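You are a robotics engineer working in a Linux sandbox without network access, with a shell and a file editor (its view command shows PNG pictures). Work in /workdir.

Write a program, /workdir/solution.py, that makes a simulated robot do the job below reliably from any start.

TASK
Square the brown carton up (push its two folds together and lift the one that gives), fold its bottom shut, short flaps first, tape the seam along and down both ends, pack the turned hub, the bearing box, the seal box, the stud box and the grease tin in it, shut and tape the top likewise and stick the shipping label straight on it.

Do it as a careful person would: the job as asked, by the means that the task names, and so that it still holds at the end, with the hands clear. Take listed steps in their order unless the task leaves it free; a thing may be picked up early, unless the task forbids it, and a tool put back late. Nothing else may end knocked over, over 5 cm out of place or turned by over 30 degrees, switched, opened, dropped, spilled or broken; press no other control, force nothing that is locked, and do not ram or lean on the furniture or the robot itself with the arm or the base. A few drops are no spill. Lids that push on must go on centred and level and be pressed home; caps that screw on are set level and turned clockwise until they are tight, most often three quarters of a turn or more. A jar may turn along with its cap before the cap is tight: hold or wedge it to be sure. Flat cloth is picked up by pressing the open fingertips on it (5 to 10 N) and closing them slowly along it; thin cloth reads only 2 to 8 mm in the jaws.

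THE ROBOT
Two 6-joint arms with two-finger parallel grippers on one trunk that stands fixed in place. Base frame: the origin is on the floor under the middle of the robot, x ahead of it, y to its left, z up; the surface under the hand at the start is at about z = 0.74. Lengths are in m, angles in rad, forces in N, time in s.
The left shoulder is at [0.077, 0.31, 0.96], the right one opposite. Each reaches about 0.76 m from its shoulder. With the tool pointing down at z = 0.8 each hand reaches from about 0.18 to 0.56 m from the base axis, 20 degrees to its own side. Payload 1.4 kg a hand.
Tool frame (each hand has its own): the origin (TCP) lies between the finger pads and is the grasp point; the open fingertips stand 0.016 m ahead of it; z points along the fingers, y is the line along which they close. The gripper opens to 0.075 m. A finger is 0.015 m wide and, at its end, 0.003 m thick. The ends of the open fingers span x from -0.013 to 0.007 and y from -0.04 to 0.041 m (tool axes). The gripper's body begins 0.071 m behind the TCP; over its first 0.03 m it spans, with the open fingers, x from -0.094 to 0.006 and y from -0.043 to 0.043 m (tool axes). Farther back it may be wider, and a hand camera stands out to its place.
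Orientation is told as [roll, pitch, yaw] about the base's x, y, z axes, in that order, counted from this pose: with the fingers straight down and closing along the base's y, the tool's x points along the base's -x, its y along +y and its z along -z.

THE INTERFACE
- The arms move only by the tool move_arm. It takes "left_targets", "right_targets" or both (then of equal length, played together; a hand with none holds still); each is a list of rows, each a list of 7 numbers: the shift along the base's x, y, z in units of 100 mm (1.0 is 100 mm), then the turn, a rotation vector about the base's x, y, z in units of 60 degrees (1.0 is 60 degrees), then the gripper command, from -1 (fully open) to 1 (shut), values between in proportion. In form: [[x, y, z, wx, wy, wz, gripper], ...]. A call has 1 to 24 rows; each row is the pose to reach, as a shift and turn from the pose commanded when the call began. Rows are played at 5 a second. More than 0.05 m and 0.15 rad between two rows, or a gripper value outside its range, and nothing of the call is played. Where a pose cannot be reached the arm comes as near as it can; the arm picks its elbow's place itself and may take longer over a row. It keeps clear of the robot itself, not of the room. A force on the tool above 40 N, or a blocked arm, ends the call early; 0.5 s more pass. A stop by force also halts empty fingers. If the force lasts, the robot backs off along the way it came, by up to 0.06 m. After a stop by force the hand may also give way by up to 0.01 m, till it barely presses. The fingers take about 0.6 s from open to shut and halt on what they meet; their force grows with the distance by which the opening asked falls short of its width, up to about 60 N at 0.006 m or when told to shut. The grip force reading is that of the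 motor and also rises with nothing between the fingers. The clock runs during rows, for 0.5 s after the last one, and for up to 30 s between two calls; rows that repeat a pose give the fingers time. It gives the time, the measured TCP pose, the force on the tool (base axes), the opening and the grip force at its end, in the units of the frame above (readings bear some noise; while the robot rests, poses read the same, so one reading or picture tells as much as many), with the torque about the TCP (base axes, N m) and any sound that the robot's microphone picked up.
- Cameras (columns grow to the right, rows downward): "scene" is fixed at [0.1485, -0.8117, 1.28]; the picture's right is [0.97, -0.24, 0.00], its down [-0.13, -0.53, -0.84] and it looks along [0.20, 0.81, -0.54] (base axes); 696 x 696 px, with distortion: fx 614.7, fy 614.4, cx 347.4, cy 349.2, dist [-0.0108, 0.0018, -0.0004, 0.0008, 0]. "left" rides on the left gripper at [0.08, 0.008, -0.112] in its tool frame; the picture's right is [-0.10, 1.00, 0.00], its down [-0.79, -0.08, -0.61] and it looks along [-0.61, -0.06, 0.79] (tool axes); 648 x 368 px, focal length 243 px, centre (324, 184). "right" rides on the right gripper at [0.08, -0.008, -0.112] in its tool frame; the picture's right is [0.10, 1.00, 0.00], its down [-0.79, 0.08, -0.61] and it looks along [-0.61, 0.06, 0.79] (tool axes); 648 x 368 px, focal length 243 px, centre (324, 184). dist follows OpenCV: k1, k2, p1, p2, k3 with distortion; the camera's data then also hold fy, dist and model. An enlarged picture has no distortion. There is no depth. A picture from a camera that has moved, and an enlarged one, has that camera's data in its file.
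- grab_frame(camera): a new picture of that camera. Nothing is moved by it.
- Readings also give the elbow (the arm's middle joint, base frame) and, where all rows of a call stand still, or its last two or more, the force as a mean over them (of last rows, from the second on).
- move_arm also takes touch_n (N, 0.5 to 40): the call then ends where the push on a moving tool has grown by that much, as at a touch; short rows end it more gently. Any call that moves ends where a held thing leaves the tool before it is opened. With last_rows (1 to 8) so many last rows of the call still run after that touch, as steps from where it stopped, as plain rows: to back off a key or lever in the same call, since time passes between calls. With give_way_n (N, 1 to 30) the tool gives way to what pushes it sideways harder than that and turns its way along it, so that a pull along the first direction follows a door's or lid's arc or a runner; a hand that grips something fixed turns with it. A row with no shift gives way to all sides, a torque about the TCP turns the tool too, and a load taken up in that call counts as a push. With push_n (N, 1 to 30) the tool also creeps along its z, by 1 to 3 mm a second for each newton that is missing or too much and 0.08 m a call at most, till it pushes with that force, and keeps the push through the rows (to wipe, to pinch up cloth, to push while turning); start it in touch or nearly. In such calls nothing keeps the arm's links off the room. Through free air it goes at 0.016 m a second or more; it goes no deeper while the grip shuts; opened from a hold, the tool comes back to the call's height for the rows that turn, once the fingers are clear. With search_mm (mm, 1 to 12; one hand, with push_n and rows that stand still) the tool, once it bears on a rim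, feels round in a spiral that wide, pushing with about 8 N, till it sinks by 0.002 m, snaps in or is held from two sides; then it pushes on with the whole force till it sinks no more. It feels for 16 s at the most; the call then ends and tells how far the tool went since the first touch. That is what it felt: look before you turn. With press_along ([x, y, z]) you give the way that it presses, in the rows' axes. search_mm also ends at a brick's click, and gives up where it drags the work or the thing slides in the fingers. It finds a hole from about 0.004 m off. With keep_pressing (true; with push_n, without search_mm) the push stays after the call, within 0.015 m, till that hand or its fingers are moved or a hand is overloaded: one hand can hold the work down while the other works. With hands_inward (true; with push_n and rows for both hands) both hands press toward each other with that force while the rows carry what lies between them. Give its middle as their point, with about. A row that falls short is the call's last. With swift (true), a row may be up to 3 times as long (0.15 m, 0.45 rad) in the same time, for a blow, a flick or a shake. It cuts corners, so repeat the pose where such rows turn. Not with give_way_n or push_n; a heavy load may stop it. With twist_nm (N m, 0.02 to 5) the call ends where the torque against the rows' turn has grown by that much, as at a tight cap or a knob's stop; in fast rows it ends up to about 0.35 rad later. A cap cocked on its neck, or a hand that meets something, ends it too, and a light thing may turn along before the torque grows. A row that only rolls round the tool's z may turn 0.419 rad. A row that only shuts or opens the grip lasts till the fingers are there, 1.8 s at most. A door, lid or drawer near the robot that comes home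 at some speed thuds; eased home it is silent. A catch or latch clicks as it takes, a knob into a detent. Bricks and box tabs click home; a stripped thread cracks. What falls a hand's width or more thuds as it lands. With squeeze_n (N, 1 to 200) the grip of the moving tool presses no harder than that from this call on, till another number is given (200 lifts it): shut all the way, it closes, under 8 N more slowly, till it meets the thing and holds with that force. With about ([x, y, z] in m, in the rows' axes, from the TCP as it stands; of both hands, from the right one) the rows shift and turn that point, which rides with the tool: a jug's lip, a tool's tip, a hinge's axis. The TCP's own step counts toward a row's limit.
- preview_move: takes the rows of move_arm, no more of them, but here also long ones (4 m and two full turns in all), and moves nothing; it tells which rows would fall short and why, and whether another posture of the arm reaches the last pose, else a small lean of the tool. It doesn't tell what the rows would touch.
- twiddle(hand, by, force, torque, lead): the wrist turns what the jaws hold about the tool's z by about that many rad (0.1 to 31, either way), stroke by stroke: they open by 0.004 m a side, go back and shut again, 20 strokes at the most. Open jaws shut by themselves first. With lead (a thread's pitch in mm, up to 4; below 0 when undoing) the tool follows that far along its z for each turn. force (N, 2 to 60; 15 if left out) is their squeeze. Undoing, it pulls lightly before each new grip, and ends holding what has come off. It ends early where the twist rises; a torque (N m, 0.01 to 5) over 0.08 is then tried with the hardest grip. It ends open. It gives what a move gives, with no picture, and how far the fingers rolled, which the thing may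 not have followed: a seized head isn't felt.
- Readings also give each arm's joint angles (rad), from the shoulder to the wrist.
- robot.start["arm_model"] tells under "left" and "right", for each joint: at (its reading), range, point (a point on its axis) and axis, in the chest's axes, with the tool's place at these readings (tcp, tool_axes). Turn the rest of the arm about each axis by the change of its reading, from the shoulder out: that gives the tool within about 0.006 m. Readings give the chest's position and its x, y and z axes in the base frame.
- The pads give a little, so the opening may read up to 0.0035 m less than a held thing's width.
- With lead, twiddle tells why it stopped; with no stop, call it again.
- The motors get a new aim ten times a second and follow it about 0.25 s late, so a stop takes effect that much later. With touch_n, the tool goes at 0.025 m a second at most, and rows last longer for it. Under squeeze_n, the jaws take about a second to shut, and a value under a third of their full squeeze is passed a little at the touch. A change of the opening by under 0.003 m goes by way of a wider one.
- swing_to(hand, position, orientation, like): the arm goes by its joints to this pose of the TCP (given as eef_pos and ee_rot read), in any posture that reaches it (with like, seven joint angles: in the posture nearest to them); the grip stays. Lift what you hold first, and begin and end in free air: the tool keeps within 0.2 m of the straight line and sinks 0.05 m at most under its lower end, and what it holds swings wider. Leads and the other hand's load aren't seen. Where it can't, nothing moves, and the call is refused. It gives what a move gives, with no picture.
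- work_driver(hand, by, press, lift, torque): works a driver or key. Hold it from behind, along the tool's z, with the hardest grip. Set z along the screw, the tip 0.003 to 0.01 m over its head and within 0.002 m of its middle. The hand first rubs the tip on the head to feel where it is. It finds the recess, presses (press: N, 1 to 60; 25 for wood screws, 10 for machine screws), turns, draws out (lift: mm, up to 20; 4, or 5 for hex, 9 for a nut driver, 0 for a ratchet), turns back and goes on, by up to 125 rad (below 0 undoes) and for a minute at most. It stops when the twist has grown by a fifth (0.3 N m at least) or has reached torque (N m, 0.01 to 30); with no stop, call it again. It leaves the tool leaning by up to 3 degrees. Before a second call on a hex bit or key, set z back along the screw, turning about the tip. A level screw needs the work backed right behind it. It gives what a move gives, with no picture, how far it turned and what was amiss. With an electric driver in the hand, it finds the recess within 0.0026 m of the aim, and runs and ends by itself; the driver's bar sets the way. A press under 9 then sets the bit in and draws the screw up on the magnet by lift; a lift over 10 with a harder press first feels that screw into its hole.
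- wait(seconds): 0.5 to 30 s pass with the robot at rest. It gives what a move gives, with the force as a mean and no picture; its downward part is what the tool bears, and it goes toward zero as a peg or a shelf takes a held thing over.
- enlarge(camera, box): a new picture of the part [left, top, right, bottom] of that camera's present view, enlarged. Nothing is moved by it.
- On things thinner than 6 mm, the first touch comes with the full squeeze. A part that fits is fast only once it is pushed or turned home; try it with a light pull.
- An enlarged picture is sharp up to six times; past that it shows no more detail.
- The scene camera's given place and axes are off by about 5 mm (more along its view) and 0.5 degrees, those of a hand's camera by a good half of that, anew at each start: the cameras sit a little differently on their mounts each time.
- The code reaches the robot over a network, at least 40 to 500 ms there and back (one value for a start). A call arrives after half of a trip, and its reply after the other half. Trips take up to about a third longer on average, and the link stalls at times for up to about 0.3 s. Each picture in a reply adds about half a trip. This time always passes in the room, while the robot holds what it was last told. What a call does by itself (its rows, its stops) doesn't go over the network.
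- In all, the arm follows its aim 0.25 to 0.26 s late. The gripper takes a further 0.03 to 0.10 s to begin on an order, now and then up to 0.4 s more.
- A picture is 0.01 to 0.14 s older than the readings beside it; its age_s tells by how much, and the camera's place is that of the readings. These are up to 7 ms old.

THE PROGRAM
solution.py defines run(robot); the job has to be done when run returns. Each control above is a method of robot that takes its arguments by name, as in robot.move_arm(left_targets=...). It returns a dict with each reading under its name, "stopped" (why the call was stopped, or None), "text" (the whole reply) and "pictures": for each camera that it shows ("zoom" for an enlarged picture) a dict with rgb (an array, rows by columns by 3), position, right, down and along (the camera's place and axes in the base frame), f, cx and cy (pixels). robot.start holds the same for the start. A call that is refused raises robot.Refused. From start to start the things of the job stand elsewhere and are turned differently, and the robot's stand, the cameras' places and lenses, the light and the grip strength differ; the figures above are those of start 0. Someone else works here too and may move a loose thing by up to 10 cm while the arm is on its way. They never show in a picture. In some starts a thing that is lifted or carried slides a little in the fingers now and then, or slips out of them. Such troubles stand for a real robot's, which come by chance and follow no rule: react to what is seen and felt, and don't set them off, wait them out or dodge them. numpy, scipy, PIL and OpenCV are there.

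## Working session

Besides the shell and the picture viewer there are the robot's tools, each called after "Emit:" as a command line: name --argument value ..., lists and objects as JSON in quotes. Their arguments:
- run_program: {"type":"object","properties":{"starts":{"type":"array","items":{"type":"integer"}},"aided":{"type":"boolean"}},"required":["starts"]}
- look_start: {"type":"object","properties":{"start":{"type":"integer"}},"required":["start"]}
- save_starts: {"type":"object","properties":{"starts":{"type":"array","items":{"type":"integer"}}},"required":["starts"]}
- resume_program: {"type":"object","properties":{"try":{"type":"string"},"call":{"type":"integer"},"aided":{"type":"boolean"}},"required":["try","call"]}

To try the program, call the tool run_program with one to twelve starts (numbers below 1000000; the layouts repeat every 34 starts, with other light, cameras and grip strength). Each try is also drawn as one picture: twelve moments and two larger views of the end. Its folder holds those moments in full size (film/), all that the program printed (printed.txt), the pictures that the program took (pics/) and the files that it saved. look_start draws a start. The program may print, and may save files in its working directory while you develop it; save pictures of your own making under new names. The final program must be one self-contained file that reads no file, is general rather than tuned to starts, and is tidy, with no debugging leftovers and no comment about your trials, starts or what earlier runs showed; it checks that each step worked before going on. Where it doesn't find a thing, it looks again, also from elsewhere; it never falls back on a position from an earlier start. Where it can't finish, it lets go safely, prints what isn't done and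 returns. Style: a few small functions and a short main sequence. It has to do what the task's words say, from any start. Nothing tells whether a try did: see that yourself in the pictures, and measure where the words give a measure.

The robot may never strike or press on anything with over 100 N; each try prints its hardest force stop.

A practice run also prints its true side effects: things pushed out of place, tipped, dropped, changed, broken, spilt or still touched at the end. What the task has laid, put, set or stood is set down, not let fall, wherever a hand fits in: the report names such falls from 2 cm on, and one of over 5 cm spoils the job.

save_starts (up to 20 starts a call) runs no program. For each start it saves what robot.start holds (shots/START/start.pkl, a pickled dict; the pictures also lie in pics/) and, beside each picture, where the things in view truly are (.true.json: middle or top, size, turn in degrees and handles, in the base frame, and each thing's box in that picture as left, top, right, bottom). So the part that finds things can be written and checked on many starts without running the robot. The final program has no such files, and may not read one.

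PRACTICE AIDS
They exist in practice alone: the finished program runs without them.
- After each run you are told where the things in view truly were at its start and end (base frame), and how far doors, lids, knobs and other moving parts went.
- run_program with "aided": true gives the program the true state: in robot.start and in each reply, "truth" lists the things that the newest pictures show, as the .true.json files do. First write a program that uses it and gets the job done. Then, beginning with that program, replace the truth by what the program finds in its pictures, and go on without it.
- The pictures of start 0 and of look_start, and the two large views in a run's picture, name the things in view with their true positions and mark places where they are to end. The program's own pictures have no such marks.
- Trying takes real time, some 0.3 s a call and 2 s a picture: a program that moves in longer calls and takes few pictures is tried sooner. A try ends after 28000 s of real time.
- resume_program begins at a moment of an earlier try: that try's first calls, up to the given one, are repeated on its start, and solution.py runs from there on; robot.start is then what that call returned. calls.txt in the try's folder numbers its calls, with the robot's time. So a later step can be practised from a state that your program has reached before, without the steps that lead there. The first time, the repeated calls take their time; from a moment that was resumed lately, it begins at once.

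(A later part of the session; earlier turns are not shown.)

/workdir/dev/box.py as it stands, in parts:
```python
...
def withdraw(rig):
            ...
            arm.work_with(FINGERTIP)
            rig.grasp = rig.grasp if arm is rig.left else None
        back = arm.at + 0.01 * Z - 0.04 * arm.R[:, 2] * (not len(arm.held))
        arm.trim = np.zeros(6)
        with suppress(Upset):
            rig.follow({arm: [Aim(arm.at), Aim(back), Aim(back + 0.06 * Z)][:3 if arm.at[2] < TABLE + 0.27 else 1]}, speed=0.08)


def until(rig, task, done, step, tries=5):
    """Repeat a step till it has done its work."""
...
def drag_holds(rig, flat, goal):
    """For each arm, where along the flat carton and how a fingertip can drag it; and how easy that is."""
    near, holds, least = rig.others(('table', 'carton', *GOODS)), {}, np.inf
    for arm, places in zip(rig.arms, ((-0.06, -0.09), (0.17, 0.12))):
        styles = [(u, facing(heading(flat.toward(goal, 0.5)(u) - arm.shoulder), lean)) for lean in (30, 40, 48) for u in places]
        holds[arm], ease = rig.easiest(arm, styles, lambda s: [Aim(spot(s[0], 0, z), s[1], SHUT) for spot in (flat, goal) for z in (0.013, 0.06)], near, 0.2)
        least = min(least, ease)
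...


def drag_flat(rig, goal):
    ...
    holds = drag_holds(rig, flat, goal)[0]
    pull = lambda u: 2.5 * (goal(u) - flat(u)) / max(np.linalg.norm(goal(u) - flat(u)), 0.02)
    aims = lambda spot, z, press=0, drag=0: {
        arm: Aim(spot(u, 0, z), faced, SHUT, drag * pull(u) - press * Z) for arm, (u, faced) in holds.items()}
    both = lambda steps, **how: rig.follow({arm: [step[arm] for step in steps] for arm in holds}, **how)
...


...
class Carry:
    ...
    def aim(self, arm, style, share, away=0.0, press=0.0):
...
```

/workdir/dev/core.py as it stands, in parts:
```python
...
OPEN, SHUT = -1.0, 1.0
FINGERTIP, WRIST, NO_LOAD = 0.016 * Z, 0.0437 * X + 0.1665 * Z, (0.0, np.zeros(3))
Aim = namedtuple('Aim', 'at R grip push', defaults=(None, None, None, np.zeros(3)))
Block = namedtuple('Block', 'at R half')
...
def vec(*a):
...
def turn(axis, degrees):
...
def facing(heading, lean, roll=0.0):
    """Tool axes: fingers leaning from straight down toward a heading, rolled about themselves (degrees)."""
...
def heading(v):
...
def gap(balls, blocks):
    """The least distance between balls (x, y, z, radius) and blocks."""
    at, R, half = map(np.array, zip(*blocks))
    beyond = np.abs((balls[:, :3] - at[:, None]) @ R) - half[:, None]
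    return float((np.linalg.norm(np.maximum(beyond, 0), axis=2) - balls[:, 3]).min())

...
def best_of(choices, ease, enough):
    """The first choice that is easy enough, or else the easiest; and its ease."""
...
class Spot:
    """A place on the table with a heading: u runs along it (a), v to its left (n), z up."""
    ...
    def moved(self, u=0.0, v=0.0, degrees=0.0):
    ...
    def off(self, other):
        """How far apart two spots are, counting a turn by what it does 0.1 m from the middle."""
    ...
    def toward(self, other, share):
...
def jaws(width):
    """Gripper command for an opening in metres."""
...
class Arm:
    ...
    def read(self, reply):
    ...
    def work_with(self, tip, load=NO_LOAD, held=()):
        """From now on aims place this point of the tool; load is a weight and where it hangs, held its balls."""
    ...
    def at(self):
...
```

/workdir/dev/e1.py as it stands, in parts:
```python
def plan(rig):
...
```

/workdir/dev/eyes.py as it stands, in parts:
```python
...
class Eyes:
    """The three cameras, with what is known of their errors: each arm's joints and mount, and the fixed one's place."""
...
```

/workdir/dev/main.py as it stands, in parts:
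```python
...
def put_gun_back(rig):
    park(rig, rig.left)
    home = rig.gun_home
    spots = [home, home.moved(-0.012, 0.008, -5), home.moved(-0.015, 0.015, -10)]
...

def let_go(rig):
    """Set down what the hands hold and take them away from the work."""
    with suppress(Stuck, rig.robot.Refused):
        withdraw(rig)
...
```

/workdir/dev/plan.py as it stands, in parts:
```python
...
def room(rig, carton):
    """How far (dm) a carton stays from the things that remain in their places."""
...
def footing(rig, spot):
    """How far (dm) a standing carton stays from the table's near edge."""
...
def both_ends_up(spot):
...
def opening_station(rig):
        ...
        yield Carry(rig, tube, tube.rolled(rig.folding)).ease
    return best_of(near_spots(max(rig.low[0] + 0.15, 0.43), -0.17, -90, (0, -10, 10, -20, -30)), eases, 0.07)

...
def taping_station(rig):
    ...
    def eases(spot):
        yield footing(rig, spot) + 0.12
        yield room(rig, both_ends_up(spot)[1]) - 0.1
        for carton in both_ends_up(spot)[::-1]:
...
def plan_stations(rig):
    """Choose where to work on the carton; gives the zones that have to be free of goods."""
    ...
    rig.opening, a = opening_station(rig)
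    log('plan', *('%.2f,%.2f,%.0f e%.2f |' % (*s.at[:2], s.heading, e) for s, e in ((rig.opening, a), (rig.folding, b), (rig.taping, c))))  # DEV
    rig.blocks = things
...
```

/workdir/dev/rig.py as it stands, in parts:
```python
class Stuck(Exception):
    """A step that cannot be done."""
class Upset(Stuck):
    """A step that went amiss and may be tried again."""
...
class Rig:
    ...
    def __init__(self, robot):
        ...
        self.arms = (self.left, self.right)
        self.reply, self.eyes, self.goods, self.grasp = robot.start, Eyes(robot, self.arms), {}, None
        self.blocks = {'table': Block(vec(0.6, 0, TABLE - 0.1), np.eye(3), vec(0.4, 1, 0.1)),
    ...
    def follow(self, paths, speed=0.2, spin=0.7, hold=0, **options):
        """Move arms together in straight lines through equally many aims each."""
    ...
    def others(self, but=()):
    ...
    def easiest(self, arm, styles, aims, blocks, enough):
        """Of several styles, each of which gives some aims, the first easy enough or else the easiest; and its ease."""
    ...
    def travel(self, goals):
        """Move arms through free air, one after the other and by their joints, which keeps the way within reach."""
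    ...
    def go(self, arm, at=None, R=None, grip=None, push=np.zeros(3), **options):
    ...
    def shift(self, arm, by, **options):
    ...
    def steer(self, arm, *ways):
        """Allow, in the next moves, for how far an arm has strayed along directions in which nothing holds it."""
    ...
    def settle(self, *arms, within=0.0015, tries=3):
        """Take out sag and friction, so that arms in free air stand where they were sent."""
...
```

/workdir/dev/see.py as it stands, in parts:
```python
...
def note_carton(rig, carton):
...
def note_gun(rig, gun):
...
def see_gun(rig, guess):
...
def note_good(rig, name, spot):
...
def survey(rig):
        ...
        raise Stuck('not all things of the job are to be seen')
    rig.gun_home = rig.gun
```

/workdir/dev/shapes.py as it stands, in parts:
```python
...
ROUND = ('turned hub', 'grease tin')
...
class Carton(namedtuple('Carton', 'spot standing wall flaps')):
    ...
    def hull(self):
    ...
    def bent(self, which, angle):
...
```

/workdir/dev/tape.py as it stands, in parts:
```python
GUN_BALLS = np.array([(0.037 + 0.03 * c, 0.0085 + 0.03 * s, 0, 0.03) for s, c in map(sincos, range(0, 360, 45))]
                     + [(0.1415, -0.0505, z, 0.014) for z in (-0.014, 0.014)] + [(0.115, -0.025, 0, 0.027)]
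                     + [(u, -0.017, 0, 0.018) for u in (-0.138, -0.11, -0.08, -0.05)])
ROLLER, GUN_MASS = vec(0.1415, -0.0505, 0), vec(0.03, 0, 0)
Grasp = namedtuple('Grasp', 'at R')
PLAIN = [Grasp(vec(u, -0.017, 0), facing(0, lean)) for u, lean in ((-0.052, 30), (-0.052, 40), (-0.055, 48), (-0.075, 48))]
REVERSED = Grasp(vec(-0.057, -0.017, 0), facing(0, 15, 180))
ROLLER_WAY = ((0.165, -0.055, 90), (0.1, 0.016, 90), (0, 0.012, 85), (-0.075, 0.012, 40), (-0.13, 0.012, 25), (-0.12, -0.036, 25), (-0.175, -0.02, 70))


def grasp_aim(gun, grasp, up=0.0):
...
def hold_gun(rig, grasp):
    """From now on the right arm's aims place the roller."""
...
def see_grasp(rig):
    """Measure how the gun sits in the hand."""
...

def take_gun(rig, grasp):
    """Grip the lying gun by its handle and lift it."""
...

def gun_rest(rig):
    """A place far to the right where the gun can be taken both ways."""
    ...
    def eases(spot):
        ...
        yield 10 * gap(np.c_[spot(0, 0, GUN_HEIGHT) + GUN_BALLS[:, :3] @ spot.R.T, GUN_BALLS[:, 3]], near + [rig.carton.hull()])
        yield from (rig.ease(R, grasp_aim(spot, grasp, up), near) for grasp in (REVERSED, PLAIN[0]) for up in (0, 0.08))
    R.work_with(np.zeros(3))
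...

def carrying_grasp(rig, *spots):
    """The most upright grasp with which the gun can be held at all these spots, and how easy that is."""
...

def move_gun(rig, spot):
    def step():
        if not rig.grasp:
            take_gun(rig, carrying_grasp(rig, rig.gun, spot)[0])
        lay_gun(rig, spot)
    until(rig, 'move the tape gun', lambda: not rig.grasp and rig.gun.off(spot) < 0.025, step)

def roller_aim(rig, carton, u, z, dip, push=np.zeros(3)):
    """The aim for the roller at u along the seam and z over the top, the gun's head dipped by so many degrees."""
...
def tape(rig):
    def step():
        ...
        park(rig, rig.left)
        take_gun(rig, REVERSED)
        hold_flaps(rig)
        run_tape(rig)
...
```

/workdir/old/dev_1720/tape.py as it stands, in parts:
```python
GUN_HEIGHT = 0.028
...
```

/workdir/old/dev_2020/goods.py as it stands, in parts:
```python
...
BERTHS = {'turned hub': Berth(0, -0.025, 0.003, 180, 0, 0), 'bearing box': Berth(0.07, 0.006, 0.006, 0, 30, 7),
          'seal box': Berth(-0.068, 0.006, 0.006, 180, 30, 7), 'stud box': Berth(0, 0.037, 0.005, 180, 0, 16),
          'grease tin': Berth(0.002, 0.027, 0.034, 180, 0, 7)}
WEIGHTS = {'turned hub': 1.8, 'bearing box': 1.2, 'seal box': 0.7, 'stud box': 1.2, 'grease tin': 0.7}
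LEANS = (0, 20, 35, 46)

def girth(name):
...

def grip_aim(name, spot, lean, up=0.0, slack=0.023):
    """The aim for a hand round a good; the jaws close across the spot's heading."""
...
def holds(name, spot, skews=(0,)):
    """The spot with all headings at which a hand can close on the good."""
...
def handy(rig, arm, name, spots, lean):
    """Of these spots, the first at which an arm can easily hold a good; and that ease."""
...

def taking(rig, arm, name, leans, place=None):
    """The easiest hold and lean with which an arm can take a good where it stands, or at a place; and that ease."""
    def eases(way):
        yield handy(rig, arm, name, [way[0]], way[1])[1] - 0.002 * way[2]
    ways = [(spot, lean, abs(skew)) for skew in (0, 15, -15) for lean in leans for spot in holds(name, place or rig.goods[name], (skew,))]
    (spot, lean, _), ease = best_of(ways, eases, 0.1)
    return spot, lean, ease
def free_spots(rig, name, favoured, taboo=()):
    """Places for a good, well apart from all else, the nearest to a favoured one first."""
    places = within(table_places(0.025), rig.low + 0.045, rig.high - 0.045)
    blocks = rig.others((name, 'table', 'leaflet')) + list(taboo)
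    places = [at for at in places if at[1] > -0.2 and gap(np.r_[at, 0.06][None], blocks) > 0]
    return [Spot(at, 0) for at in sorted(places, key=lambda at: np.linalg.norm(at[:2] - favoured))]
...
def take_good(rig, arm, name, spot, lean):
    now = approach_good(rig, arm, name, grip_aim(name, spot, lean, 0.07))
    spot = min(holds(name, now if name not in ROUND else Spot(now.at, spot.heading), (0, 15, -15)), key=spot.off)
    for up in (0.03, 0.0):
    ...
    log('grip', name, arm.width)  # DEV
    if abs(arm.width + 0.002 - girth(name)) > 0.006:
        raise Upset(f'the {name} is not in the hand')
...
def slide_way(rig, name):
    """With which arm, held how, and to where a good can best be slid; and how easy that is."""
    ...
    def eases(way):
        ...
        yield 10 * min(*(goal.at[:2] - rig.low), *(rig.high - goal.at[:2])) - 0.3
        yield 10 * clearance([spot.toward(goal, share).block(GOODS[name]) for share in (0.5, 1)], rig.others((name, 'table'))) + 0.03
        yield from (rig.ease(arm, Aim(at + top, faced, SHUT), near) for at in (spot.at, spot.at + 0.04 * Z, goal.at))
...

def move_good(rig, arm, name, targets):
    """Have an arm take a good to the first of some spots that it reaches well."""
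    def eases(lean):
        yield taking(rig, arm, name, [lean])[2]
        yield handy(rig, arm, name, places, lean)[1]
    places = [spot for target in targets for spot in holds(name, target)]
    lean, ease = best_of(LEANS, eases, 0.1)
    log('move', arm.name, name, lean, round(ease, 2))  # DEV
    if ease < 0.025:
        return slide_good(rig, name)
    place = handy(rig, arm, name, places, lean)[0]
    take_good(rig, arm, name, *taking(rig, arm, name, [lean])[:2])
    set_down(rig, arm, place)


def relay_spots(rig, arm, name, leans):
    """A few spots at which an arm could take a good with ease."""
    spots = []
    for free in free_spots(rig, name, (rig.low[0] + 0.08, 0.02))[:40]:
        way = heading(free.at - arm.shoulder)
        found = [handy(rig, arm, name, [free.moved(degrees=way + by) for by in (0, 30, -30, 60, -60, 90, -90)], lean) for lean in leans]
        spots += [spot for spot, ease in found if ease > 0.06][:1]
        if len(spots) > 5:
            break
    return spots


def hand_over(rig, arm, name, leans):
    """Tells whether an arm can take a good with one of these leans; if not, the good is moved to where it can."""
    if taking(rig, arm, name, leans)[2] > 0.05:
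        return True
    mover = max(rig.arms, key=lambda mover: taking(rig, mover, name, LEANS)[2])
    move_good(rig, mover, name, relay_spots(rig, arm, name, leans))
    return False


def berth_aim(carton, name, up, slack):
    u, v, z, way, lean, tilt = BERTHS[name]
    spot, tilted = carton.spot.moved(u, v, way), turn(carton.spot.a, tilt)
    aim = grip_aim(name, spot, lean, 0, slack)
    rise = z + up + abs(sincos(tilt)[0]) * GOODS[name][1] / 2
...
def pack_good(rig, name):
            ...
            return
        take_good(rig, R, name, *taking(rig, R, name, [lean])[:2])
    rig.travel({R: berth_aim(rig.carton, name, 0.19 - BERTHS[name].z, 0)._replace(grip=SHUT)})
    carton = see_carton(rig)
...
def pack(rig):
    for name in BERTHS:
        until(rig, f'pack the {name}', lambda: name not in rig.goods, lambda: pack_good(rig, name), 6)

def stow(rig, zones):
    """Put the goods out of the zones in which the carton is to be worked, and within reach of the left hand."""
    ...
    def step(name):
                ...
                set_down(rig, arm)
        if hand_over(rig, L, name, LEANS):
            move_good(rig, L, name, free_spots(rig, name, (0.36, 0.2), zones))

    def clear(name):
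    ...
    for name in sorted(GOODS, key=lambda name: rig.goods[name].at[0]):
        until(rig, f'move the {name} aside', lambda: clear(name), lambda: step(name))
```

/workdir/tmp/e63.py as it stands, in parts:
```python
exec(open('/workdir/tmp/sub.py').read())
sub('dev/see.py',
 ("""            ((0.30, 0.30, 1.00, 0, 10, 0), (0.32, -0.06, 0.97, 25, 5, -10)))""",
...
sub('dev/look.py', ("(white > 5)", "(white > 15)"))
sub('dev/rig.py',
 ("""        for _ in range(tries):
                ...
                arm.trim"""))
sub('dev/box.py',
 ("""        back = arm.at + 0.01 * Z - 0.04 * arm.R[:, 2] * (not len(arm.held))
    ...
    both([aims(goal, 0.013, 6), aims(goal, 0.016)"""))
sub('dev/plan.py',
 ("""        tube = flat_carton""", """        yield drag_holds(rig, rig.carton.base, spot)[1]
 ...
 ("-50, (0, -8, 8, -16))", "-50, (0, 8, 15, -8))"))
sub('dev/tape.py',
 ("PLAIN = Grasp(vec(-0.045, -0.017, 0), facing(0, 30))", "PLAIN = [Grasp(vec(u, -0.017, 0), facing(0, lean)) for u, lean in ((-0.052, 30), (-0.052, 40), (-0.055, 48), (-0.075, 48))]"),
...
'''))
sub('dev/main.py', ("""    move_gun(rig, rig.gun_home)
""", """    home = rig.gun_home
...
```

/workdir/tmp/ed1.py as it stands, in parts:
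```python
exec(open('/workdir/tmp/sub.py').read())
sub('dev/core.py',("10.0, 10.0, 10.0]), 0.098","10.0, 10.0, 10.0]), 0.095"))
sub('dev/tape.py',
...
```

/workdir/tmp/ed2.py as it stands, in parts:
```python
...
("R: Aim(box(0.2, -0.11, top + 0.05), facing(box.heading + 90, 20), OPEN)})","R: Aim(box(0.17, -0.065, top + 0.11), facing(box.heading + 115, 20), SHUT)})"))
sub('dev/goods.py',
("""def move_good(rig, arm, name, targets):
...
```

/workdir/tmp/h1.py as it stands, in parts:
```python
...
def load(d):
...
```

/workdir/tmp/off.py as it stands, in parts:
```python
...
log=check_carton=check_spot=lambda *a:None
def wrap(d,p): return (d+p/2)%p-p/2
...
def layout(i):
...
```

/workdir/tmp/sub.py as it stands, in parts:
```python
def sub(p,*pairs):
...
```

```bash
cd /workdir && cat > tmp/e64.py <<'E'
exec(open('/workdir/tmp/sub.py').read())
cut('dev/tape.py','PLAIN = [','ROLLER_WAY','''REVERSED = Grasp(vec(-0.057, -0.017, 0), facing(0, 15, 180))
TOWING = [Grasp(vec(u, -0.017, 0), facing(0, lean)) for u, lean in ((-0.07, 30), (-0.09, 35), (-0.11, 40), (-0.13, 46))]
''')
cut('dev/tape.py','def take_gun(rig, grasp):','def gun_rest(rig):','''def grip_gun(rig, grasp):
    """Close the right hand on the lying gun's handle."""
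    R = rig.right
    R.work_with(np.zeros(3))
    before = rig.gun
    rig.travel({R: grasp_aim(before, grasp, 0.08)})
    if see_gun(rig, before).off(before) > 0.025:
        raise Upset('the tape gun has been moved')
    rig.gun_home = rig.gun_home or rig.gun
    for up in (0.03, 0.0):
        rig.follow({R: [grasp_aim(rig.gun, grasp, up)]}, speed=0.1)
        rig.settle(R, within=0.002)
    rig.go(R, grip=SHUT, hold=3)
    if not 0.012 < R.width < 0.03:
        raise Upset('the tape gun is not in the hand')


def release_gun(rig, spot):
    R = rig.right
    rig.go(R, grip=OPEN, hold=2)
    rig.shift(R, 0.08 * Z)
    R.work_with(FINGERTIP)
    see_gun(rig, spot)


def take_gun(rig):
    grip_gun(rig, REVERSED)
    hold_gun(rig, REVERSED)
    rig.blocks = {name: block for name, block in rig.blocks.items() if name not in ('roll', 'handle')}
    rig.shift(rig.right, 0.07 * Z, speed=0.1)
    see_grasp(rig)


def lay_gun(rig, spot):
    """Set the gun down flat and let go."""
    R = rig.right
    lying = lambda up: Aim(spot(*ROLLER[:2], GUN_HEIGHT + up), spot.R @ rig.grasp.R)
    rig.travel({R: lying(0.07)})
    see_grasp(rig)
    rig.follow({R: [lying(0.015)]}, speed=0.1)
    rig.settle(R)
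    rig.follow({R: [lying(0.0)]}, speed=0.05)
    R.work_with(np.zeros(3))
    rig.grasp = None
    rig.go(R, speed=0.05, spin=0.2)
    release_gun(rig, spot)


def tow_gun(rig, goal):
    """Slide the lying gun along the table by its handle."""
    R = rig.right
    R.work_with(np.zeros(3))
    aims = lambda grasp: [grasp_aim(spot, grasp, up) for spot in (rig.gun, goal) for up in (0, 0.08)]
    grasp, ease = rig.easiest(R, TOWING, aims, rig.others(('table', 'roll', 'handle')), 0.2)
    log('gun tow', grasp.at[0], ease)  # DEV
    grip_gun(rig, grasp)
    way = [rig.gun.toward(goal, share).moved(0, -aside) for share, aside in ((0.25, 0.02), (0.5, 0.025), (0.75, 0.02), (1, 0))]
    rig.follow({R: [grasp_aim(spot, grasp)._replace(grip=SHUT) for spot in way]}, speed=0.08, spin=0.3)
    rig.steer(R, X, Y)
    rig.go(R, hold=1)
    release_gun(rig, goal)


''')
cut('dev/tape.py','def carrying_grasp','def roller_aim','''def move_gun(rig, spot):
    until(rig, 'move the tape gun', lambda: not rig.grasp and rig.gun.off(spot) < 0.025, lambda: (lay_gun if rig.grasp else tow_gun)(rig, spot))


''')
sub('dev/tape.py',("(REVERSED, PLAIN[0])","(REVERSED, TOWING[0])"),("take_gun(rig, REVERSED)\n        hold","take_gun(rig)\n        hold"))
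cut('dev/main.py',"    home = rig.gun_home","\n\ndef let_go","    move_gun(rig, rig.gun_home or rig.gun)\n")
sub('dev/see.py',("    rig.gun_home = rig.gun\n",""))
sub('dev/rig.py',("self.reply, self.eyes, self.goods, self.grasp = robot.start, Eyes(robot, self.arms), {}, None","self.reply, self.eyes, self.goods, self.grasp, self.gun_home = robot.start, Eyes(robot, self.arms), {}, None, None"))
sub('dev/box.py',("""            rig.grasp = rig.grasp if arm is rig.left else None
        back = arm.at + 0.01 * Z - 0.04 * arm.R[:, 2] * (not len(arm.held))
        arm.trim = np.zeros(6)
        with suppress(Upset):
""","""            rig.grasp = rig.grasp if arm is rig.left else None
        back = arm.at + 0.01 * Z - 0.04 * arm.R[:, 2] * (not len(arm.held))
        arm.trim = np.zeros(6)
        with suppress(Upset):
            if not len(arm.held) and arm.aim.grip == SHUT and arm.width > 0.004:
                rig.go(arm, arm.at, grip=jaws(arm.width + 0.02), hold=2)
"""))
E
python3 tmp/e64.py; cat > tmp/h5.py <<'E'
exec(open('tmp/off.py').read())
for i,g in ((10,(.63,-.70,-10)),(22,(.58,-.71,14)),(22,(.615,-.718,16)),(2,(.59,-.55,31)),(4,(.47,-.66,12)),(3,(.6,-.68,25)),(0,(.44,-.51,0)),(31,(.5,-.45,11)),(1,(.48,-.57,-11)),(6,(.54,-.6,3))):
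    rig=layout(i); home=note_gun(rig,Spot(g,g[2])); goal=gun_rest(rig); R=rig.right; R.work_with(np.zeros(3))
    aims = lambda grasp: [grasp_aim(spot, grasp, up) for spot in (rig.gun, goal) for up in (0, 0.08)]
    grasp, ease = rig.easiest(R, TOWING, aims, rig.others(('table', 'roll', 'handle')), 0.2)
    way = [rig.gun.toward(goal, share).moved(0, -aside) for share, aside in ((0,0),(0.25, 0.02), (0.5, 0.025), (0.75, 0.02), (1, 0))]
    gp=[gap(np.c_[s(0, 0, GUN_HEIGHT) + GUN_BALLS[:, :3] @ s.R.T, GUN_BALLS[:, 3]], [rig.carton.hull()]) for s in way]
    print(i,g,goal.at,goal.heading,grasp.at[0],'%.2f'%ease,np.round([rig.ease(R,grasp_aim(s,grasp),rig.others(('table', 'roll', 'handle'))) for s in way],2),np.round(gp,3))
E
python3 tmp/h5.py
```

```text
10 (0.63, -0.7, -10) [ 0.37 -0.7   0.74] 20.0 -0.11 0.20 [0.56 0.59 0.56 0.52 0.41] [0.106 0.087 0.08  0.088 0.087]
22 (0.58, -0.71, 14) [ 0.42 -0.68  0.74] 20.0 -0.13 -0.33 [-0.25 -0.28 -0.21  0.2   0.46] [0.076 0.073 0.069 0.062 0.044]
22 (0.615, -0.718, 16) [ 0.42 -0.68  0.74] 20.0 -0.13 -0.60 [-0.52 -0.47 -0.33 -0.01  0.46] [0.102 0.086 0.071 0.062 0.044]
2 (0.59, -0.55, 31) [ 0.47 -0.66  0.74] 20.0 -0.11 0.20 [0.51 0.35 0.36 0.46 0.67] [0.017 0.056 0.082 0.099 0.101]
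4 (0.47, -0.66, 12) [ 0.37 -0.7   0.74] 20.0 -0.07 0.20 [0.74 0.54 0.44 0.45 0.54] [0.063 0.09  0.102 0.104 0.092]
3 (0.6, -0.68, 25) [ 0.37 -0.7   0.74] 20.0 -0.13 -0.64 [-0.56 -0.5  -0.36 -0.2   0.3 ] [0.076 0.084 0.097 0.112 0.115]
0 (0.44, -0.51, 0) [ 0.32 -0.72  0.74] 20.0 -0.07 0.19 [0.74 1.1  0.88 0.66 0.45] [0.054 0.118 0.169 0.21  0.237]
31 (0.5, -0.45, 11) [ 0.37 -0.7   0.74] 20.0 -0.07 0.20 [0.48 1.11 0.94 0.75 0.54] [0.013 0.082 0.137 0.182 0.216]
1 (0.48, -0.57, -11) [ 0.32 -0.72  0.74] 20.0 -0.07 0.20 [0.56 1.1  0.97 0.71 0.45] [0.065 0.109 0.126 0.143 0.159]
6 (0.54, -0.6, 3) [ 0.42 -0.68  0.74] 20.0 -0.07 0.20 [0.36 0.69 0.64 0.55 0.6 ] [0.036 0.055 0.06  0.056 0.047]
```

```bash
cd /workdir && cat > tmp/e65.py <<'E'
exec(open('/workdir/tmp/sub.py').read())
cut('dev/tape.py','TOWING = [','ROLLER_WAY','''TOWING = [Grasp(vec(u, -0.017, 0), turn(X, -tilt) @ facing(0, lean))
          for u, lean, tilt in ((-0.07, 30, 0), (-0.09, 35, 0), (-0.11, 40, 0), (-0.12, 44, 8), (-0.12, 44, 16), (-0.12, 44, 24))]
''')
cut('dev/tape.py',"    way = [rig.gun.toward","    rig.steer(R, X, Y)","""    rig.follow({R: [grasp_aim(rig.gun.toward(goal, share), grasp)._replace(grip=SHUT) for share in (0.5, 1)]}, speed=0.08, spin=0.3)
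""")
sub('dev/tape.py',("rig.others(('table', 'roll', 'handle')), 0.2)","rig.others(('roll', 'handle')), 0.1)"))
E
python3 tmp/e65.py; sed -i "s/rig.others(('table', 'roll', 'handle'))/rig.others(('roll', 'handle'))/g; s/, 0.2)/, 0.1)/; s/moved(0, -aside)/moved(0,0)/; s/grasp.at\[0\],/[g is grasp for g in TOWING].index(True),/" tmp/h5.py; python3 tmp/h5.py
```

```text
10 (0.63, -0.7, -10) [ 0.37 -0.7   0.74] 20.0 2 0.10 [0.35 0.35 0.35 0.35 0.35] [0.106 0.069 0.057 0.071 0.087]
22 (0.58, -0.71, 14) [ 0.42 -0.68  0.74] 20.0 4 0.10 [0.23 0.23 0.23 0.23 0.35] [0.076 0.053 0.046 0.045 0.044]
22 (0.615, -0.718, 16) [ 0.42 -0.68  0.74] 20.0 5 0.10 [0.17 0.17 0.17 0.17 0.31] [0.102 0.066 0.048 0.045 0.044]
2 (0.59, -0.55, 31) [ 0.47 -0.66  0.74] 20.0 1 0.10 [0.36 0.36 0.36 0.36 0.36] [0.017 0.037 0.058 0.079 0.101]
4 (0.47, -0.66, 12) [ 0.37 -0.7   0.74] 20.0 0 0.10 [0.37 0.37 0.37 0.37 0.37] [0.063 0.07  0.078 0.085 0.092]
3 (0.6, -0.68, 25) [ 0.37 -0.7   0.74] 20.0 5 0.10 [0.17 0.17 0.17 0.17 0.31] [0.076 0.066 0.077 0.096 0.115]
0 (0.44, -0.51, 0) [ 0.32 -0.72  0.74] 20.0 0 0.10 [0.37 0.37 0.37 0.37 0.37] [0.054 0.098 0.144 0.19  0.237]
31 (0.5, -0.45, 11) [ 0.37 -0.7   0.74] 20.0 0 0.10 [0.37 0.37 0.37 0.37 0.37] [0.013 0.062 0.112 0.162 0.216]
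1 (0.48, -0.57, -11) [ 0.32 -0.72  0.74] 20.0 0 0.10 [0.37 0.37 0.37 0.37 0.37] [0.065 0.093 0.102 0.124 0.159]
6 (0.54, -0.6, 3) [ 0.42 -0.68  0.74] 20.0 0 0.10 [0.36 0.37 0.37 0.37 0.37] [0.036 0.036 0.036 0.037 0.047]
```

```bash
cd /workdir && cat > tmp/e66.py <<'E'
exec(open('/workdir/tmp/sub.py').read())
sub('dev/goods.py',
 ("LEANS = (0, 20, 35, 46)", "LEANS, SKEWS = (0, 20, 35, 46, 52), (0, 15, -15, 30, -30)"),
 ("slack=0.023):", "slack=0.03):"),
 ('''def taking(rig, arm, name, leans, place=None):
    """The easiest hold and lean with which an arm can take a good where it stands, or at a place; and that ease."""
    def eases(way):
        yield handy(rig, arm, name, [way[0]], way[1])[1] - 0.002 * way[2]
    ways = [(spot, lean, abs(skew)) for skew in (0, 15, -15) for lean in leans for spot in holds(name, place or rig.goods[name], (skew,))]
''','''def taking(rig, arm, name, leans, place=None, skews=SKEWS):
    """The easiest hold and lean with which an arm can take a good where it stands, or at a place; and that ease."""
    def eases(way):
        yield min(handy(rig, arm, name, [way[0]], way[1])[1], 0.1) - 0.0015 * way[2]
    skews = skews[:1 if name in ROUND else 5 if name == 'stud box' else 3]
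    ways = [(spot, lean, abs(skew)) for skew in skews for lean in leans for spot in holds(name, place or rig.goods[name], (skew,))]
'''),
 ("rig.low + 0.045, rig.high - 0.045)", "rig.low + 0.045, rig.high - (0.045, 0.07))"),
 ("if at[1] > -0.2 and gap(", "if gap("),
 ("(0, 15, -15)), key=spot.off)", "SKEWS), key=spot.off)"),
 ("    if abs(arm.width + 0.002 - girth(name)) > 0.006:", "    if not -0.008 < arm.width - girth(name) < (0.016 if name == 'stud box' else 0.006):"),
 ("rig.others((name, 'table'))) + 0.03", "rig.others((name, 'table'))) - 0.02"),
 ("        take_good(rig, R, name, *taking(rig, R, name, [lean])[:2])\n    rig.travel({R: berth", "        take_good(rig, R, name, *taking(rig, R, name, [lean], None, SKEWS[:3])[:2])\n    rig.travel({R: berth"),
 ("lambda: pack_good(rig, name), 6)", "lambda: pack_good(rig, name), 8)"),
)
cut('dev/goods.py','def move_good(rig','def berth_aim','''def move_good(rig, arm, name, targets):
    """Have an arm take a good to the first of some spots that it reaches well; tells whether it could."""
    def eases(lean):
        yield taking(rig, arm, name, [lean])[2]
        yield handy(rig, arm, name, places, lean)[1]
    places = [spot for target in targets for spot in holds(name, target)]
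    lean, ease = best_of(LEANS, eases, 0.1)
    log('move', arm.name, name, lean, round(ease, 2))  # DEV
    if ease > 0.02:
        place = handy(rig, arm, name, places, lean)[0]
        take_good(rig, arm, name, *taking(rig, arm, name, [lean])[:2])
        set_down(rig, arm, place)
    return ease > 0.02


def relay_spots(rig, arm, name, leans):
    """A few spots at which an arm could take a good with ease."""
    spots = []
    for free in free_spots(rig, name, (rig.low[0] + 0.08, 0.02)):
        way, far = heading(free.at - arm.shoulder), np.linalg.norm((free.at - arm.shoulder)[:2])
        found = [handy(rig, arm, name, [free.moved(degrees=way + by) for by in (0, 30, -30, 60, -60, 90, -90)], lean)
                 for lean in leans if far < 0.48 + 0.0033 * lean]
        spots += [spot for spot, ease in found if ease > 0.07][:1]
        if len(spots) > 7:
            break
    return spots


def hand_over(rig, arm, name, leans):
    """Tells whether an arm can take a good with one of these leans; if not, the good is moved to or toward where it can."""
    if taking(rig, arm, name, leans, None, SKEWS if len(leans) > 1 else SKEWS[:3])[2] > 0.04:
        return True
    other = rig.arms[arm is rig.left]
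    if not any(taking(rig, mover, name, LEANS)[2] > 0.02 and move_good(rig, mover, name, relay_spots(rig, arm, name, wanted))
               for mover, wanted in ((other, leans), (arm, leans), (other, LEANS[:4]))):
        slide_good(rig, name)
    return False


''')
sub('dev/goods.py',("""        if hand_over(rig, L, name, LEANS):
            move_good(rig, L, name, free_spots(rig, name, (0.36, 0.2), zones))
""","""        if hand_over(rig, L, name, LEANS) and not move_good(rig, L, name, free_spots(rig, name, (0.36, 0.2), zones)[:25]):
            slide_good(rig, name)
"""),("lambda: clear(name), lambda: step(name))","lambda: clear(name), lambda: step(name), 6)"))
E
python3 tmp/e66.py; cat > tmp/g4.py <<'E'
exec(open('tmp/off.py').read())
import multiprocessing as mp
def one(i):
    global log, take_good, set_down, slide_good, put_good, see_carton, until
    out=[]; log=lambda *a: None
    rig=layout(i); t=time.time()
    st,zones=pickle.load(open('tmp/plan_%d.pkl'%i,'rb')); rest,rig.opening,rig.folding,rig.taping=[Spot(*s) for s in st]; zones=[Block(*z) for z in zones]
    note_gun(rig,rest)
    def take_good(rig,arm,name,spot,lean):
        rig.cur=name; out.append('%s%s%d%s'%(name[:2],arm.name[0].upper(),lean,'' if name in ROUND else 's%d'%wrap(spot.heading-rig.goods[name].heading,90)))
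    def set_down(rig,arm,place=None): note_good(rig,rig.cur,place); out[-1]+='>%d,%d'%tuple(place.at[:2]*100)
    def slide_good(rig,name):
        (arm,faced,goal),ease=slide_way(rig,name); out.append('%sSLIDE%s l%d e%.2f>%d,%d'%(name[:2],arm.name[0],np.degrees(np.arccos(-faced[2,2])),ease,*goal.at[:2]*100))
        if ease<0: raise Stuck(name)
        note_good(rig,name,goal)
    try:
        stow(rig,zones); out.append('| %.0fs |'%(time.time()-t)); t=time.time()
        note_carton(rig,both_ends_up(rig.folding)[1].bent((1,3),-30))
        for name in BERTHS:
            for k in range(5):
                if hand_over(rig,rig.right,name,[BERTHS[name].lean]): break
            else: out.append('FAIL')
            del rig.goods[name], rig.blocks[name]
    except Stuck as e: out.append('STUCK %s'%e)
    return '%d %.2f %s %.0fs'%(i,rig.low[0],' '.join(out),time.time()-t)
if __name__=='__main__':
    with mp.Pool(2) as p:
        for r in p.imap(one,list(map(int,sys.argv[1:])) or range(34)): print(r,flush=True)
E
export OMP_NUM_THREADS=1; time python3 tmp/p2.py
```

```text
0 .22 .41,-.17,-90 e.05 | .41,-.17,-85 e.06 | .40,-.20,-50 e.04 | 3s
1 .22 .45,-.23,-90 e.07 | .41,-.17,-75 e.06 | .46,-.18,-42 e.06 | 3s
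2 .37 .52,-.17,-100 e-.05 | .48,-.15,-75 e-.01 | .49,-.08,-35 e-.03 | lab .49,-.08,-45 e-.01 24s
3 .27 .43,-.17,-90 e.07 | .41,-.17,-75 e.06 | .46,-.18,-42 e.06 | 2s
4 .27 .43,-.17,-90 e-.05 | .41,-.17,-75 e.06 | .44,-.22,-42 e.06 | 4s
5 .32 .53,-.23,-120 e.07 | .45,-.17,-75 e.06 | .46,-.18,-42 e.06 | 4s
6 .32 .45,-.13,-80 e-.04 | .45,-.17,-75 e.06 | .46,-.18,-42 e.06 | 3s
7 .27 .43,-.17,-90 e.07 | .41,-.17,-75 e.06 | .46,-.18,-42 e.06 | 2s
8 .32 .47,-.23,-100 e-.02 | .45,-.17,-75 e.06 | .46,-.18,-42 e.06 | 4s
9 .22 .41,-.31,-120 e.07 | .41,-.17,-75 e.06 | .46,-.18,-42 e.06 | 6s
10 .27 .39,-.15,-100 e-.23 | .41,-.17,-75 e.06 | .46,-.18,-42 e.06 | 14s
11 .27 .43,-.17,-90 e.07 | .41,-.17,-75 e.06 | .46,-.18,-42 e.06 | 2s
12 .27 .41,-.17,-80 e.07 | .41,-.17,-75 e.06 | .46,-.18,-42 e.06 | 2s
13 .22 .43,-.17,-90 e.07 | .41,-.17,-75 e.06 | .46,-.18,-42 e.06 | 3s
14 .22 .43,-.17,-90 e.07 | .41,-.17,-75 e.06 | .46,-.18,-42 e.06 | 3s
15 .32 .47,-.19,-90 e.07 | .45,-.17,-75 e.06 | .46,-.18,-42 e.06 | 1s
16 .22 .43,-.27,-120 e.07 | .41,-.17,-75 e.06 | .46,-.18,-42 e.06 | 6s
17 .32 .47,-.19,-90 e.07 | .45,-.17,-75 e.06 | .46,-.18,-42 e.06 | 1s
18 .27 .43,-.17,-80 e.07 | .41,-.17,-75 e.06 | .46,-.18,-42 e.06 | 2s
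19 .22 .43,-.21,-90 e.07 | .39,-.17,-75 e.06 | .46,-.18,-42 e.06 | 4s
20 .32 .47,-.17,-90 e-.05 | .45,-.17,-75 e.06 | .46,-.18,-42 e.06 | 3s
21 .22 .41,-.31,-120 e.07 | .37,-.27,-95 e.05 | .44,-.18,-42 e.06 | 29s
22 .32 .45,-.31,-110 e-.04 | .45,-.17,-75 e.06 | .46,-.18,-42 e.06 | 2s
23 .27 .41,-.17,-80 e.07 | .41,-.17,-75 e.06 | .46,-.18,-42 e.06 | 3s
24 .32 .47,-.17,-90 e-.05 | .45,-.17,-75 e.06 | .46,-.18,-42 e.06 | 2s
25 .32 .47,-.17,-90 e.07 | .45,-.17,-75 e.06 | .46,-.18,-42 e.06 | 1s
26 .27 .43,-.17,-90 e.07 | .41,-.17,-75 e.06 | .46,-.18,-42 e.06 | 2s
27 .27 .43,-.17,-80 e.07 | .41,-.17,-75 e.06 | .46,-.18,-42 e.06 | 2s
28 .32 .47,-.19,-100 e.07 | .45,-.17,-75 e.06 | .46,-.18,-42 e.06 | 1s
29 .32 .47,-.17,-90 e.07 | .45,-.17,-75 e.06 | .46,-.18,-42 e.06 | 1s
30 .32 .47,-.17,-90 e.07 | .45,-.17,-75 e.06 | .46,-.18,-42 e.06 | 1s
31 .27 .43,-.17,-90 e.07 | .41,-.17,-75 e.06 | .46,-.18,-42 e.06 | 2s
32 .27 .47,-.29,-120 e.07 | .41,-.17,-75 e.06 | .46,-.18,-42 e.06 | 4s
33 .27 .43,-.17,-90 e.07 | .41,-.17,-75 e.06 | .46,-.18,-42 e.06 | 2s
real	1m19.123s
user	2m31.650s
sys	0m0.257s
```

```bash
cd /workdir && cat > tmp/e67.py <<'E'
exec(open('/workdir/tmp/sub.py').read())
sub('dev/core.py',('''"""The least distance between balls (x, y, z, radius) and blocks."""''','''"""The least distance between balls (x, y, z, radius) and blocks; less than zero where they overlap."""'''),
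 ("np.linalg.norm(np.maximum(beyond, 0), axis=2) - balls","np.linalg.norm(np.maximum(beyond, 0), axis=2) + np.minimum(beyond.max(axis=2), 0) - balls"))
sub('dev/box.py',("((-0.06, -0.09), (0.17, 0.12))):","(((-0.06, 0), (-0.085, -0.04), (-0.085, -0.09)), ((0.17, 0), (0.13, 0)))):"),
 ("styles = [(u, facing(heading(flat.toward(goal, 0.5)(u) - arm.shoulder), lean)) for lean in (30, 40, 48) for u in places]",
  "styles = [(uv, facing(heading(flat.toward(goal, 0.5)(*uv) - arm.shoulder), lean)) for lean in (32, 42, 50) for uv in places]"),
 ("Aim(spot(s[0], 0, z), s[1], SHUT)","Aim(spot(*s[0], z), s[1], SHUT)"),
 ("For each arm, where along the flat","For each arm, where on the flat"),
 ("pull = lambda u: 2.5 * (goal(u) - flat(u)) / max(np.linalg.norm(goal(u) - flat(u)), 0.02)","pull = lambda uv: 2.5 * (goal(*uv) - flat(*uv)) / max(np.linalg.norm(goal(*uv) - flat(*uv)), 0.02)"),
 ("Aim(spot(u, 0, z), faced, SHUT, drag * pull(u) - press * Z) for arm, (u, faced)","Aim(spot(*uv, z), faced, SHUT, drag * pull(uv) - press * Z) for arm, (uv, faced)"))
sub('dev/plan.py',("(0, -10, 10, -20, -30))","(0, -10, 10, -20, 20, -30, 30))"),
 ("""        yield footing(rig, spot) + 0.12
        yield room(rig, both_ends_up(spot)[1]) - 0.1""","""        yield np.interp(footing(rig, spot), (-0.35, -0.25, -0.06), (-0.1, 0.03, 0.06))
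        yield room(rig, both_ends_up(spot)[1]) - 0.1"""))
E
python3 tmp/e67.py; cat > tmp/p4.py <<'E'
exec(open('tmp/off.py').read())
import multiprocessing as mp
_b=best_of
def one(i):
    global best_of
    rig=layout(i); note_gun(rig,gun_rest(rig)); out=[]; t=time.time()
    def bo(ch,e,en):
        s,v=_b(ch,e,en)
        if isinstance(s,Spot) and isinstance(ch,list) and len(ch)>300: 
            out.append('%.2f,%.2f,%.0f '%(*s.at[:2],s.heading)+' '.join('%d:%.2f'%(k,x) for k,x in enumerate(e(s)) if x<en-.005))
        return s,v
    best_of=bo; plan_stations(rig); best_of=_b
    return '%d %.2f %s %.0fs'%(i,rig.low[0],' | '.join(out),time.time()-t)
with mp.Pool(2) as p:
    for r in p.imap(one,list(map(int,sys.argv[1:]))): print(r.replace('0.','.'),flush=True)
E
OMP_NUM_THREADS=1 python3 tmp/p4.py 0 2 4 6 8 10 20 21 22 24
```

```text
0 .22 .40,-.20,-50 9:.04 24:.04 | .41,-.17,-85  | .41,-.17,-90 1:.05 2:.05 4:.05 4s
2 .37 .47,-.18,-42 0:-.01 28:-.01 | .50,-.17,-75  | .52,-.21,-110 1:-.06 7:-.05 7s
4 .27 .44,-.22,-42  | .41,-.17,-75  | .41,-.27,-110 0:.06 1:-.06 5:.04 7:-.06 6s
6 .32 .46,-.18,-42  | .45,-.17,-75  | .49,-.29,-120 0:.00 7:-.02 5s
8 .32 .46,-.18,-42  | .45,-.17,-75  | .49,-.29,-120 0:.00 7:.03 6s
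10 .27 .46,-.18,-42  | .41,-.17,-75  | .43,-.17,-90  3s
20 .32 .46,-.18,-42  | .45,-.17,-75  | .49,-.29,-120 0:.00 7:-.03 6s
21 .22 .44,-.18,-42  | .37,-.27,-95 17:.05 | .41,-.31,-120  31s
22 .32 .46,-.18,-42  | .45,-.17,-75  | .45,-.31,-110 0:-.04 1:.00 3:-.02 7:-.04 3s
24 .32 .46,-.18,-42  | .45,-.17,-75  | .45,-.25,-110 0:-.04 1:-.04 7:-.08 5s
```

```bash
cd /workdir && export OMP_NUM_THREADS=1; python3 tmp/p2.py | grep -E "e-|e\.0[0-3]" | cut -c1-110; time timeout 450 python3 tmp/g4.py
```

```text
2 .37 .52,-.21,-110 e-.06 | .50,-.17,-75 e.06 | .47,-.18,-42 e-.01 | lab .49,-.14,-42 e.04 19s
4 .27 .41,-.27,-110 e-.06 | .41,-.17,-75 e.06 | .44,-.22,-42 e.06 | 8s
6 .32 .49,-.29,-120 e-.02 | .45,-.17,-75 e.06 | .46,-.18,-42 e.06 | 6s
8 .32 .49,-.29,-120 e.00 | .45,-.17,-75 e.06 | .46,-.18,-42 e.06 | 7s
20 .32 .49,-.29,-120 e-.03 | .45,-.17,-75 e.06 | .46,-.18,-42 e.06 | 7s
22 .32 .45,-.31,-110 e-.04 | .45,-.17,-75 e.06 | .46,-.18,-42 e.06 | 4s
24 .32 .45,-.25,-110 e-.08 | .45,-.17,-75 e.06 | .46,-.18,-42 e.06 | 6s
0 0.22 tuL0>32,15 | 0s | stL0s0>30,2 grL0>30,2 0s
1 0.22 stL0s0>40,22 | 0s | stL0s0>30,2 grL0>30,2 0s
2 0.37 beL20s0>42,10 stSLIDEl l24 e0.07>54,7 stL52s0>47,27 | 0s | tuL35>52,5 tuR46>52,-37 seL0s0>44,5 stL0s0>44,5 stR20s0>44,-39 grR35>44,-39 2s
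3 0.27 grL0>35,20 stL52s0>35,10 | 0s | tuR35>32,-37 beL0s0>44,7 seL35s0>44,7 grL0>35,5 1s
4 0.27 seL0s0>35,20 beL0s0>44,20 tuL20>35,10 stSLIDEr l25 e0.04>61,-15 stR46s-30>35,0 stL0s0>52,27 | 1s | beL0s0>35,5 stL0s0>35,5 grL20>35,5 0s
5 0.32 beL0s0>37,22 seL0s0>47,27 stL20s0>54,20 | 0s | beL0s0>40,5 seL0s0>40,5 stL20s0>37,5 grL0>37,5 0s
6 0.32 stL0s0>37,22 tuL0>47,27 beR20s0>40,2 beL0s0>57,20 | 0s | tuL35>37,2 beL0s0>47,7 stL0s0>37,5 grL0>37,5 0s
7 0.27 beL0s0>42,12 stL20s0>54,27 | 0s | tuL0>35,5 stL20s0>35,5 grL0>35,5 0s
8 0.32 tuL0>37,15 grL20>49,22 | 0s | tuL0>37,5 beL20s0>40,5 seL20s0>40,5 stL0s0>37,5 grL0>37,5 0s
9 0.22 beL0s0>27,20 tuL0>44,27 | 0s | tuL0>30,2 seL0s0>30,2 stL0s0>30,2 0s
10 0.27 grL0>35,20 tuL35>42,27 beL20s0>35,10 | 0s | tuR52>32,-37 seSLIDEl l39 e0.07>57,14 seL20s0>35,5 stL0s0>35,5 grL0>35,5 1s
11 0.27 beSLIDEl l25 e0.04>30,10 | 0s | tuR46>32,-37 stL35s0>35,5 grL0>35,5 0s
12 0.27 tuL0>40,27 beL0s0>35,10 stL35s0>49,22 | 0s | tuR46>32,-37 stL0s0>35,5 grL0>35,5 0s
13 0.22 beL0s0>27,20 | 0s | tuL0>27,2 seL0s0>27,2 stL0s0>30,2 grL0>30,2 0s
14 0.22 beL0s0>40,15 stL20s0>44,25 | 0s | tuL0>30,2 stL20s0>30,5 grL0>30,2 0s
15 0.32 stL35s0>67,22 beL35s0>52,12 | 0s | tuL0>37,5 beL35s0>40,5 seL0s0>40,5 stL35s0>37,5 grL0>37,5 0s
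16 0.22 stL0s0>37,10 | 0s | seL20s0>27,5 grL0>30,2 0s
17 0.32 beL0s0>37,20 stL20s0>37,10 | 0s | tuL52>47,7 tuR35>47,-37 seL0s0>47,7 grL0>37,5 1s
18 0.27 beL20s0>35,25 seL35s0>44,20 stL20s0>52,12 | 0s | tuL0>32,5 beL0s0>32,5 seL0s0>32,5 stL20s0>32,5 grL0>35,5 0s
19 0.22 stL52s0>35,20 tuL46>42,27 | 0s | tuL20>37,5 stL0s0>27,2 grL0>27,2 0s
20 0.32 beL0s0>37,15 grL0>47,12 stL35s-30>54,20 | 0s | tuL35>37,2 seL0s0>40,5 stL20s0>37,5 grL0>37,5 0s
21 0.22 beL0s0>35,27 tuL0>27,15 | 0s | beL0s0>30,0 stL0s0>30,2 grL0>30,2 0s
22 0.32 beL0s0>37,20 stL20s0>47,20 tuL0>54,12 | 0s | tuR46>47,-37 stL0s0>37,5 grL46>37,2 1s
23 0.27 beL0s0>32,12 | 0s | tuL35>32,2 stL0s0>35,5 grL0>35,5 0s
24 0.32 beL20s0>37,20 stL35s30>44,27 | 0s | tuR46>47,-37 stL0s0>37,5 grL0>37,5 0s
25 0.32 grL0>37,27 stL0s0>44,15 | 0s | tuL0>37,5 beL46s0>37,5 stL0s0>37,5 grL0>37,5 0s
26 0.27 | 0s | tuL0>40,5 seL0s0>35,5 stL35s0>32,5 grL0>35,5 1s
27 0.27 beL0s0>37,25 seL0s0>47,25 tuL0>52,12 | 0s | tuL0>35,5 beL0s0>35,5 seL0s0>35,5 stL0s0>35,5 grL0>35,5 0s
28 0.32 stR46s-30>44,0 stL20s0>52,22 beR46s15>44,0 beL35s0>62,20 | 1s | tuR46>47,-37 beL35s0>47,10 seL0s0>47,10 stL0s0>47,10 stR35s0>40,-39 1s
29 0.32 stL35s0>59,25 | 0s | tuR35>47,-37 seL0s0>40,5 stL20s0>37,5 grL0>37,5 0s
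30 0.32 | 0s | tuL0>37,20 tuR35>47,-37 seL0s0>40,5 stL0s0>37,5 grL0>37,5 1s
31 0.27 tuR35>57,2 tuL35>54,27 | 0s | tuL20>52,2 tuR35>32,-37 seL0s0>35,5 stL0s0>35,5 grL0>35,5 1s
32 0.27 seL0s0>40,27 | 0s | tuL20>35,5 seL0s0>35,5 stL0s0>35,5 grL0>35,5 0s
33 0.27 beL0s0>32,22 | 0s | tuL0>32,5 stL0s0>35,5 grL0>35,5 0s
real	0m11.107s
user	0m20.553s
sys	0m0.213s
```

```bash
cd /workdir && grep -l "left the" runs/*/trace.txt | while read f; do echo "$f: $(grep -m2 'left the' $f | grep -v ^note | cut -c1-130)"; done | tail; grep -h "^gun in hand" runs/06[02]*/trace.txt | cut -c13-100 | tr -s ' ' | awk 'NR<=26'; grep -h "^grip sag" runs/06[02]*/trace.txt | wc -l
```

```text
runs/059_start68/trace.txt: R t612 at 495,-681,886 e 27,38,48 d -3,-4,7 F 0,1,-1 w0.0 c45/8 stopped in row 22 (right hand): the held thing left the tool; the 
runs/060_start68/trace.txt: R t49 at 509,-697,875 e 37,22,37 d -1,-1,-3 F 0,2,0 w0.0 c59/5 stopped in row 12 (right hand): the held thing left the tool; the c
runs/060_start93/trace.txt: L t228 at 353,-184,754 e 1,3,5 d 1,-2,0 F 1,-3,-1 w0.0 c83/13 stopped in row 4 (right hand): the held thing left the tool; the com
R t228 at 425,-305,874 e -12,-134,40 d 0,1,1 F -3,0,0 w43.2 c156/3 stopped in row 4 (right hand): the held thing left the tool; th
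runs/062_start102/trace.txt: R t1412 at 497,-717,835 e -89,-150,-3 d -1,-1,21 F 0,3,0 w0.0 c227/22 stopped in row 1 (right hand): the held thing left the tool;
q0.63 [ 2.011 -1.25 -2.758] [1.542 2.24 1.55 ] err [ 1. -0. -4.]
q0.50 [-3.413 -0.695 5.988] [0.209 1.316 0.498] err [-2. -2. 2.]
q0.48 [-1.166 -0.57 0.827] [ 0.007 0.137 -0.054] err [-2. -2. 4.]
q0.72 [-1.698 -1.795 3.612] [-0.242 2.922 0.044] err [-3. -2. 1.]
q0.59 [7.751 3.646 2.817] [-0.398 -5.349 1.087] err [ 3. -0. -2.]
q0.54 [-1.274 -1.026 -4.396] [ 0.965 -2.255 0.52 ] err [1. 2. 7.]
q0.57 [ 4.314 -0.323 2.029] [ 0.312 -4.901 1.532] err [-0. 1. 6.]
q0.57 [2.348 2.96 5.943] [-0.709 2.883 0.603] err [ 1. -1. -1.]
q0.49 [-0.245 -1.977 -5.274] [ 0.983 -2.931 -0.082] err [2. 3. 7.]
q0.45 [-1.648 -0.67 4.676] [0.119 1.371 0.31 ] err [-3. -3. 4.]
q0.61 [ 3.028 -1.18 -6.165] [1.676 0.69 0.871] err [ 1. 0. -4.]
q0.57 [0.166 0.494 0.169] [0.603 1.35 0.761] err [ 7. -4. -2.]
q0.37 [-3.938 -0.275 4.187] [-1.266 3.118 0.224] err [ 2. -8. -4.]
q0.36 [-2.718 -0.85 4.935] [1.203 1.896 0.002] err [ -8. -12. 4.]
q0.34 [1.137 1.16 2.889] [-0.699 1.057 -0.139] err [ -6. -12. 5.]
q0.52 [-2.736 -1.275 0.622] [1.172 0.327 0.297] err [ 2. -8. 1.]
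q0.57 [-5.337 -3.493 2.194] [-0.724 -0.988 -0.816] err [ -2. -13. 5.]
q0.55 [ 5.32 -0.09 1.96] [ 0.039 -5.434 1.607] err [ 2. -4. 6.]
q0.56 [2.072 2.008 3.787] [-0.885 2.595 0.748] err [ 5. -5. 2.]
q0.50 [-2.961 0.006 -3.078] [ 0.818 -1.204 -0.485] err [ 2. -2. 6.]
q0.54 [4.251 0.487 2.811] [ 0.052 -3.985 1.358] err [ 2. -5. 6.]
q0.57 [2.513 1.697 3.222] [-1.169 0.776 0.253] err [ 5. -4. 1.]
q0.55 [-2.034 -0.393 -3.502] [ 0.899 -0.904 0.113] err [ 4. -2. 6.]
q0.52 [ 1.391 -0.362 1.25 ] [ 0.02 -3.989 1.195] err [ 2. -4. 6.]
q0.57 [3.92 2.316 2.297] [-1.438 0.562 0.584] err [ 5. -5. 2.]
q0.56 [-1.592 -0.404 -2.946] [ 0.836 -0.969 -0.269] err [ 3. -3. 6.]
42
```

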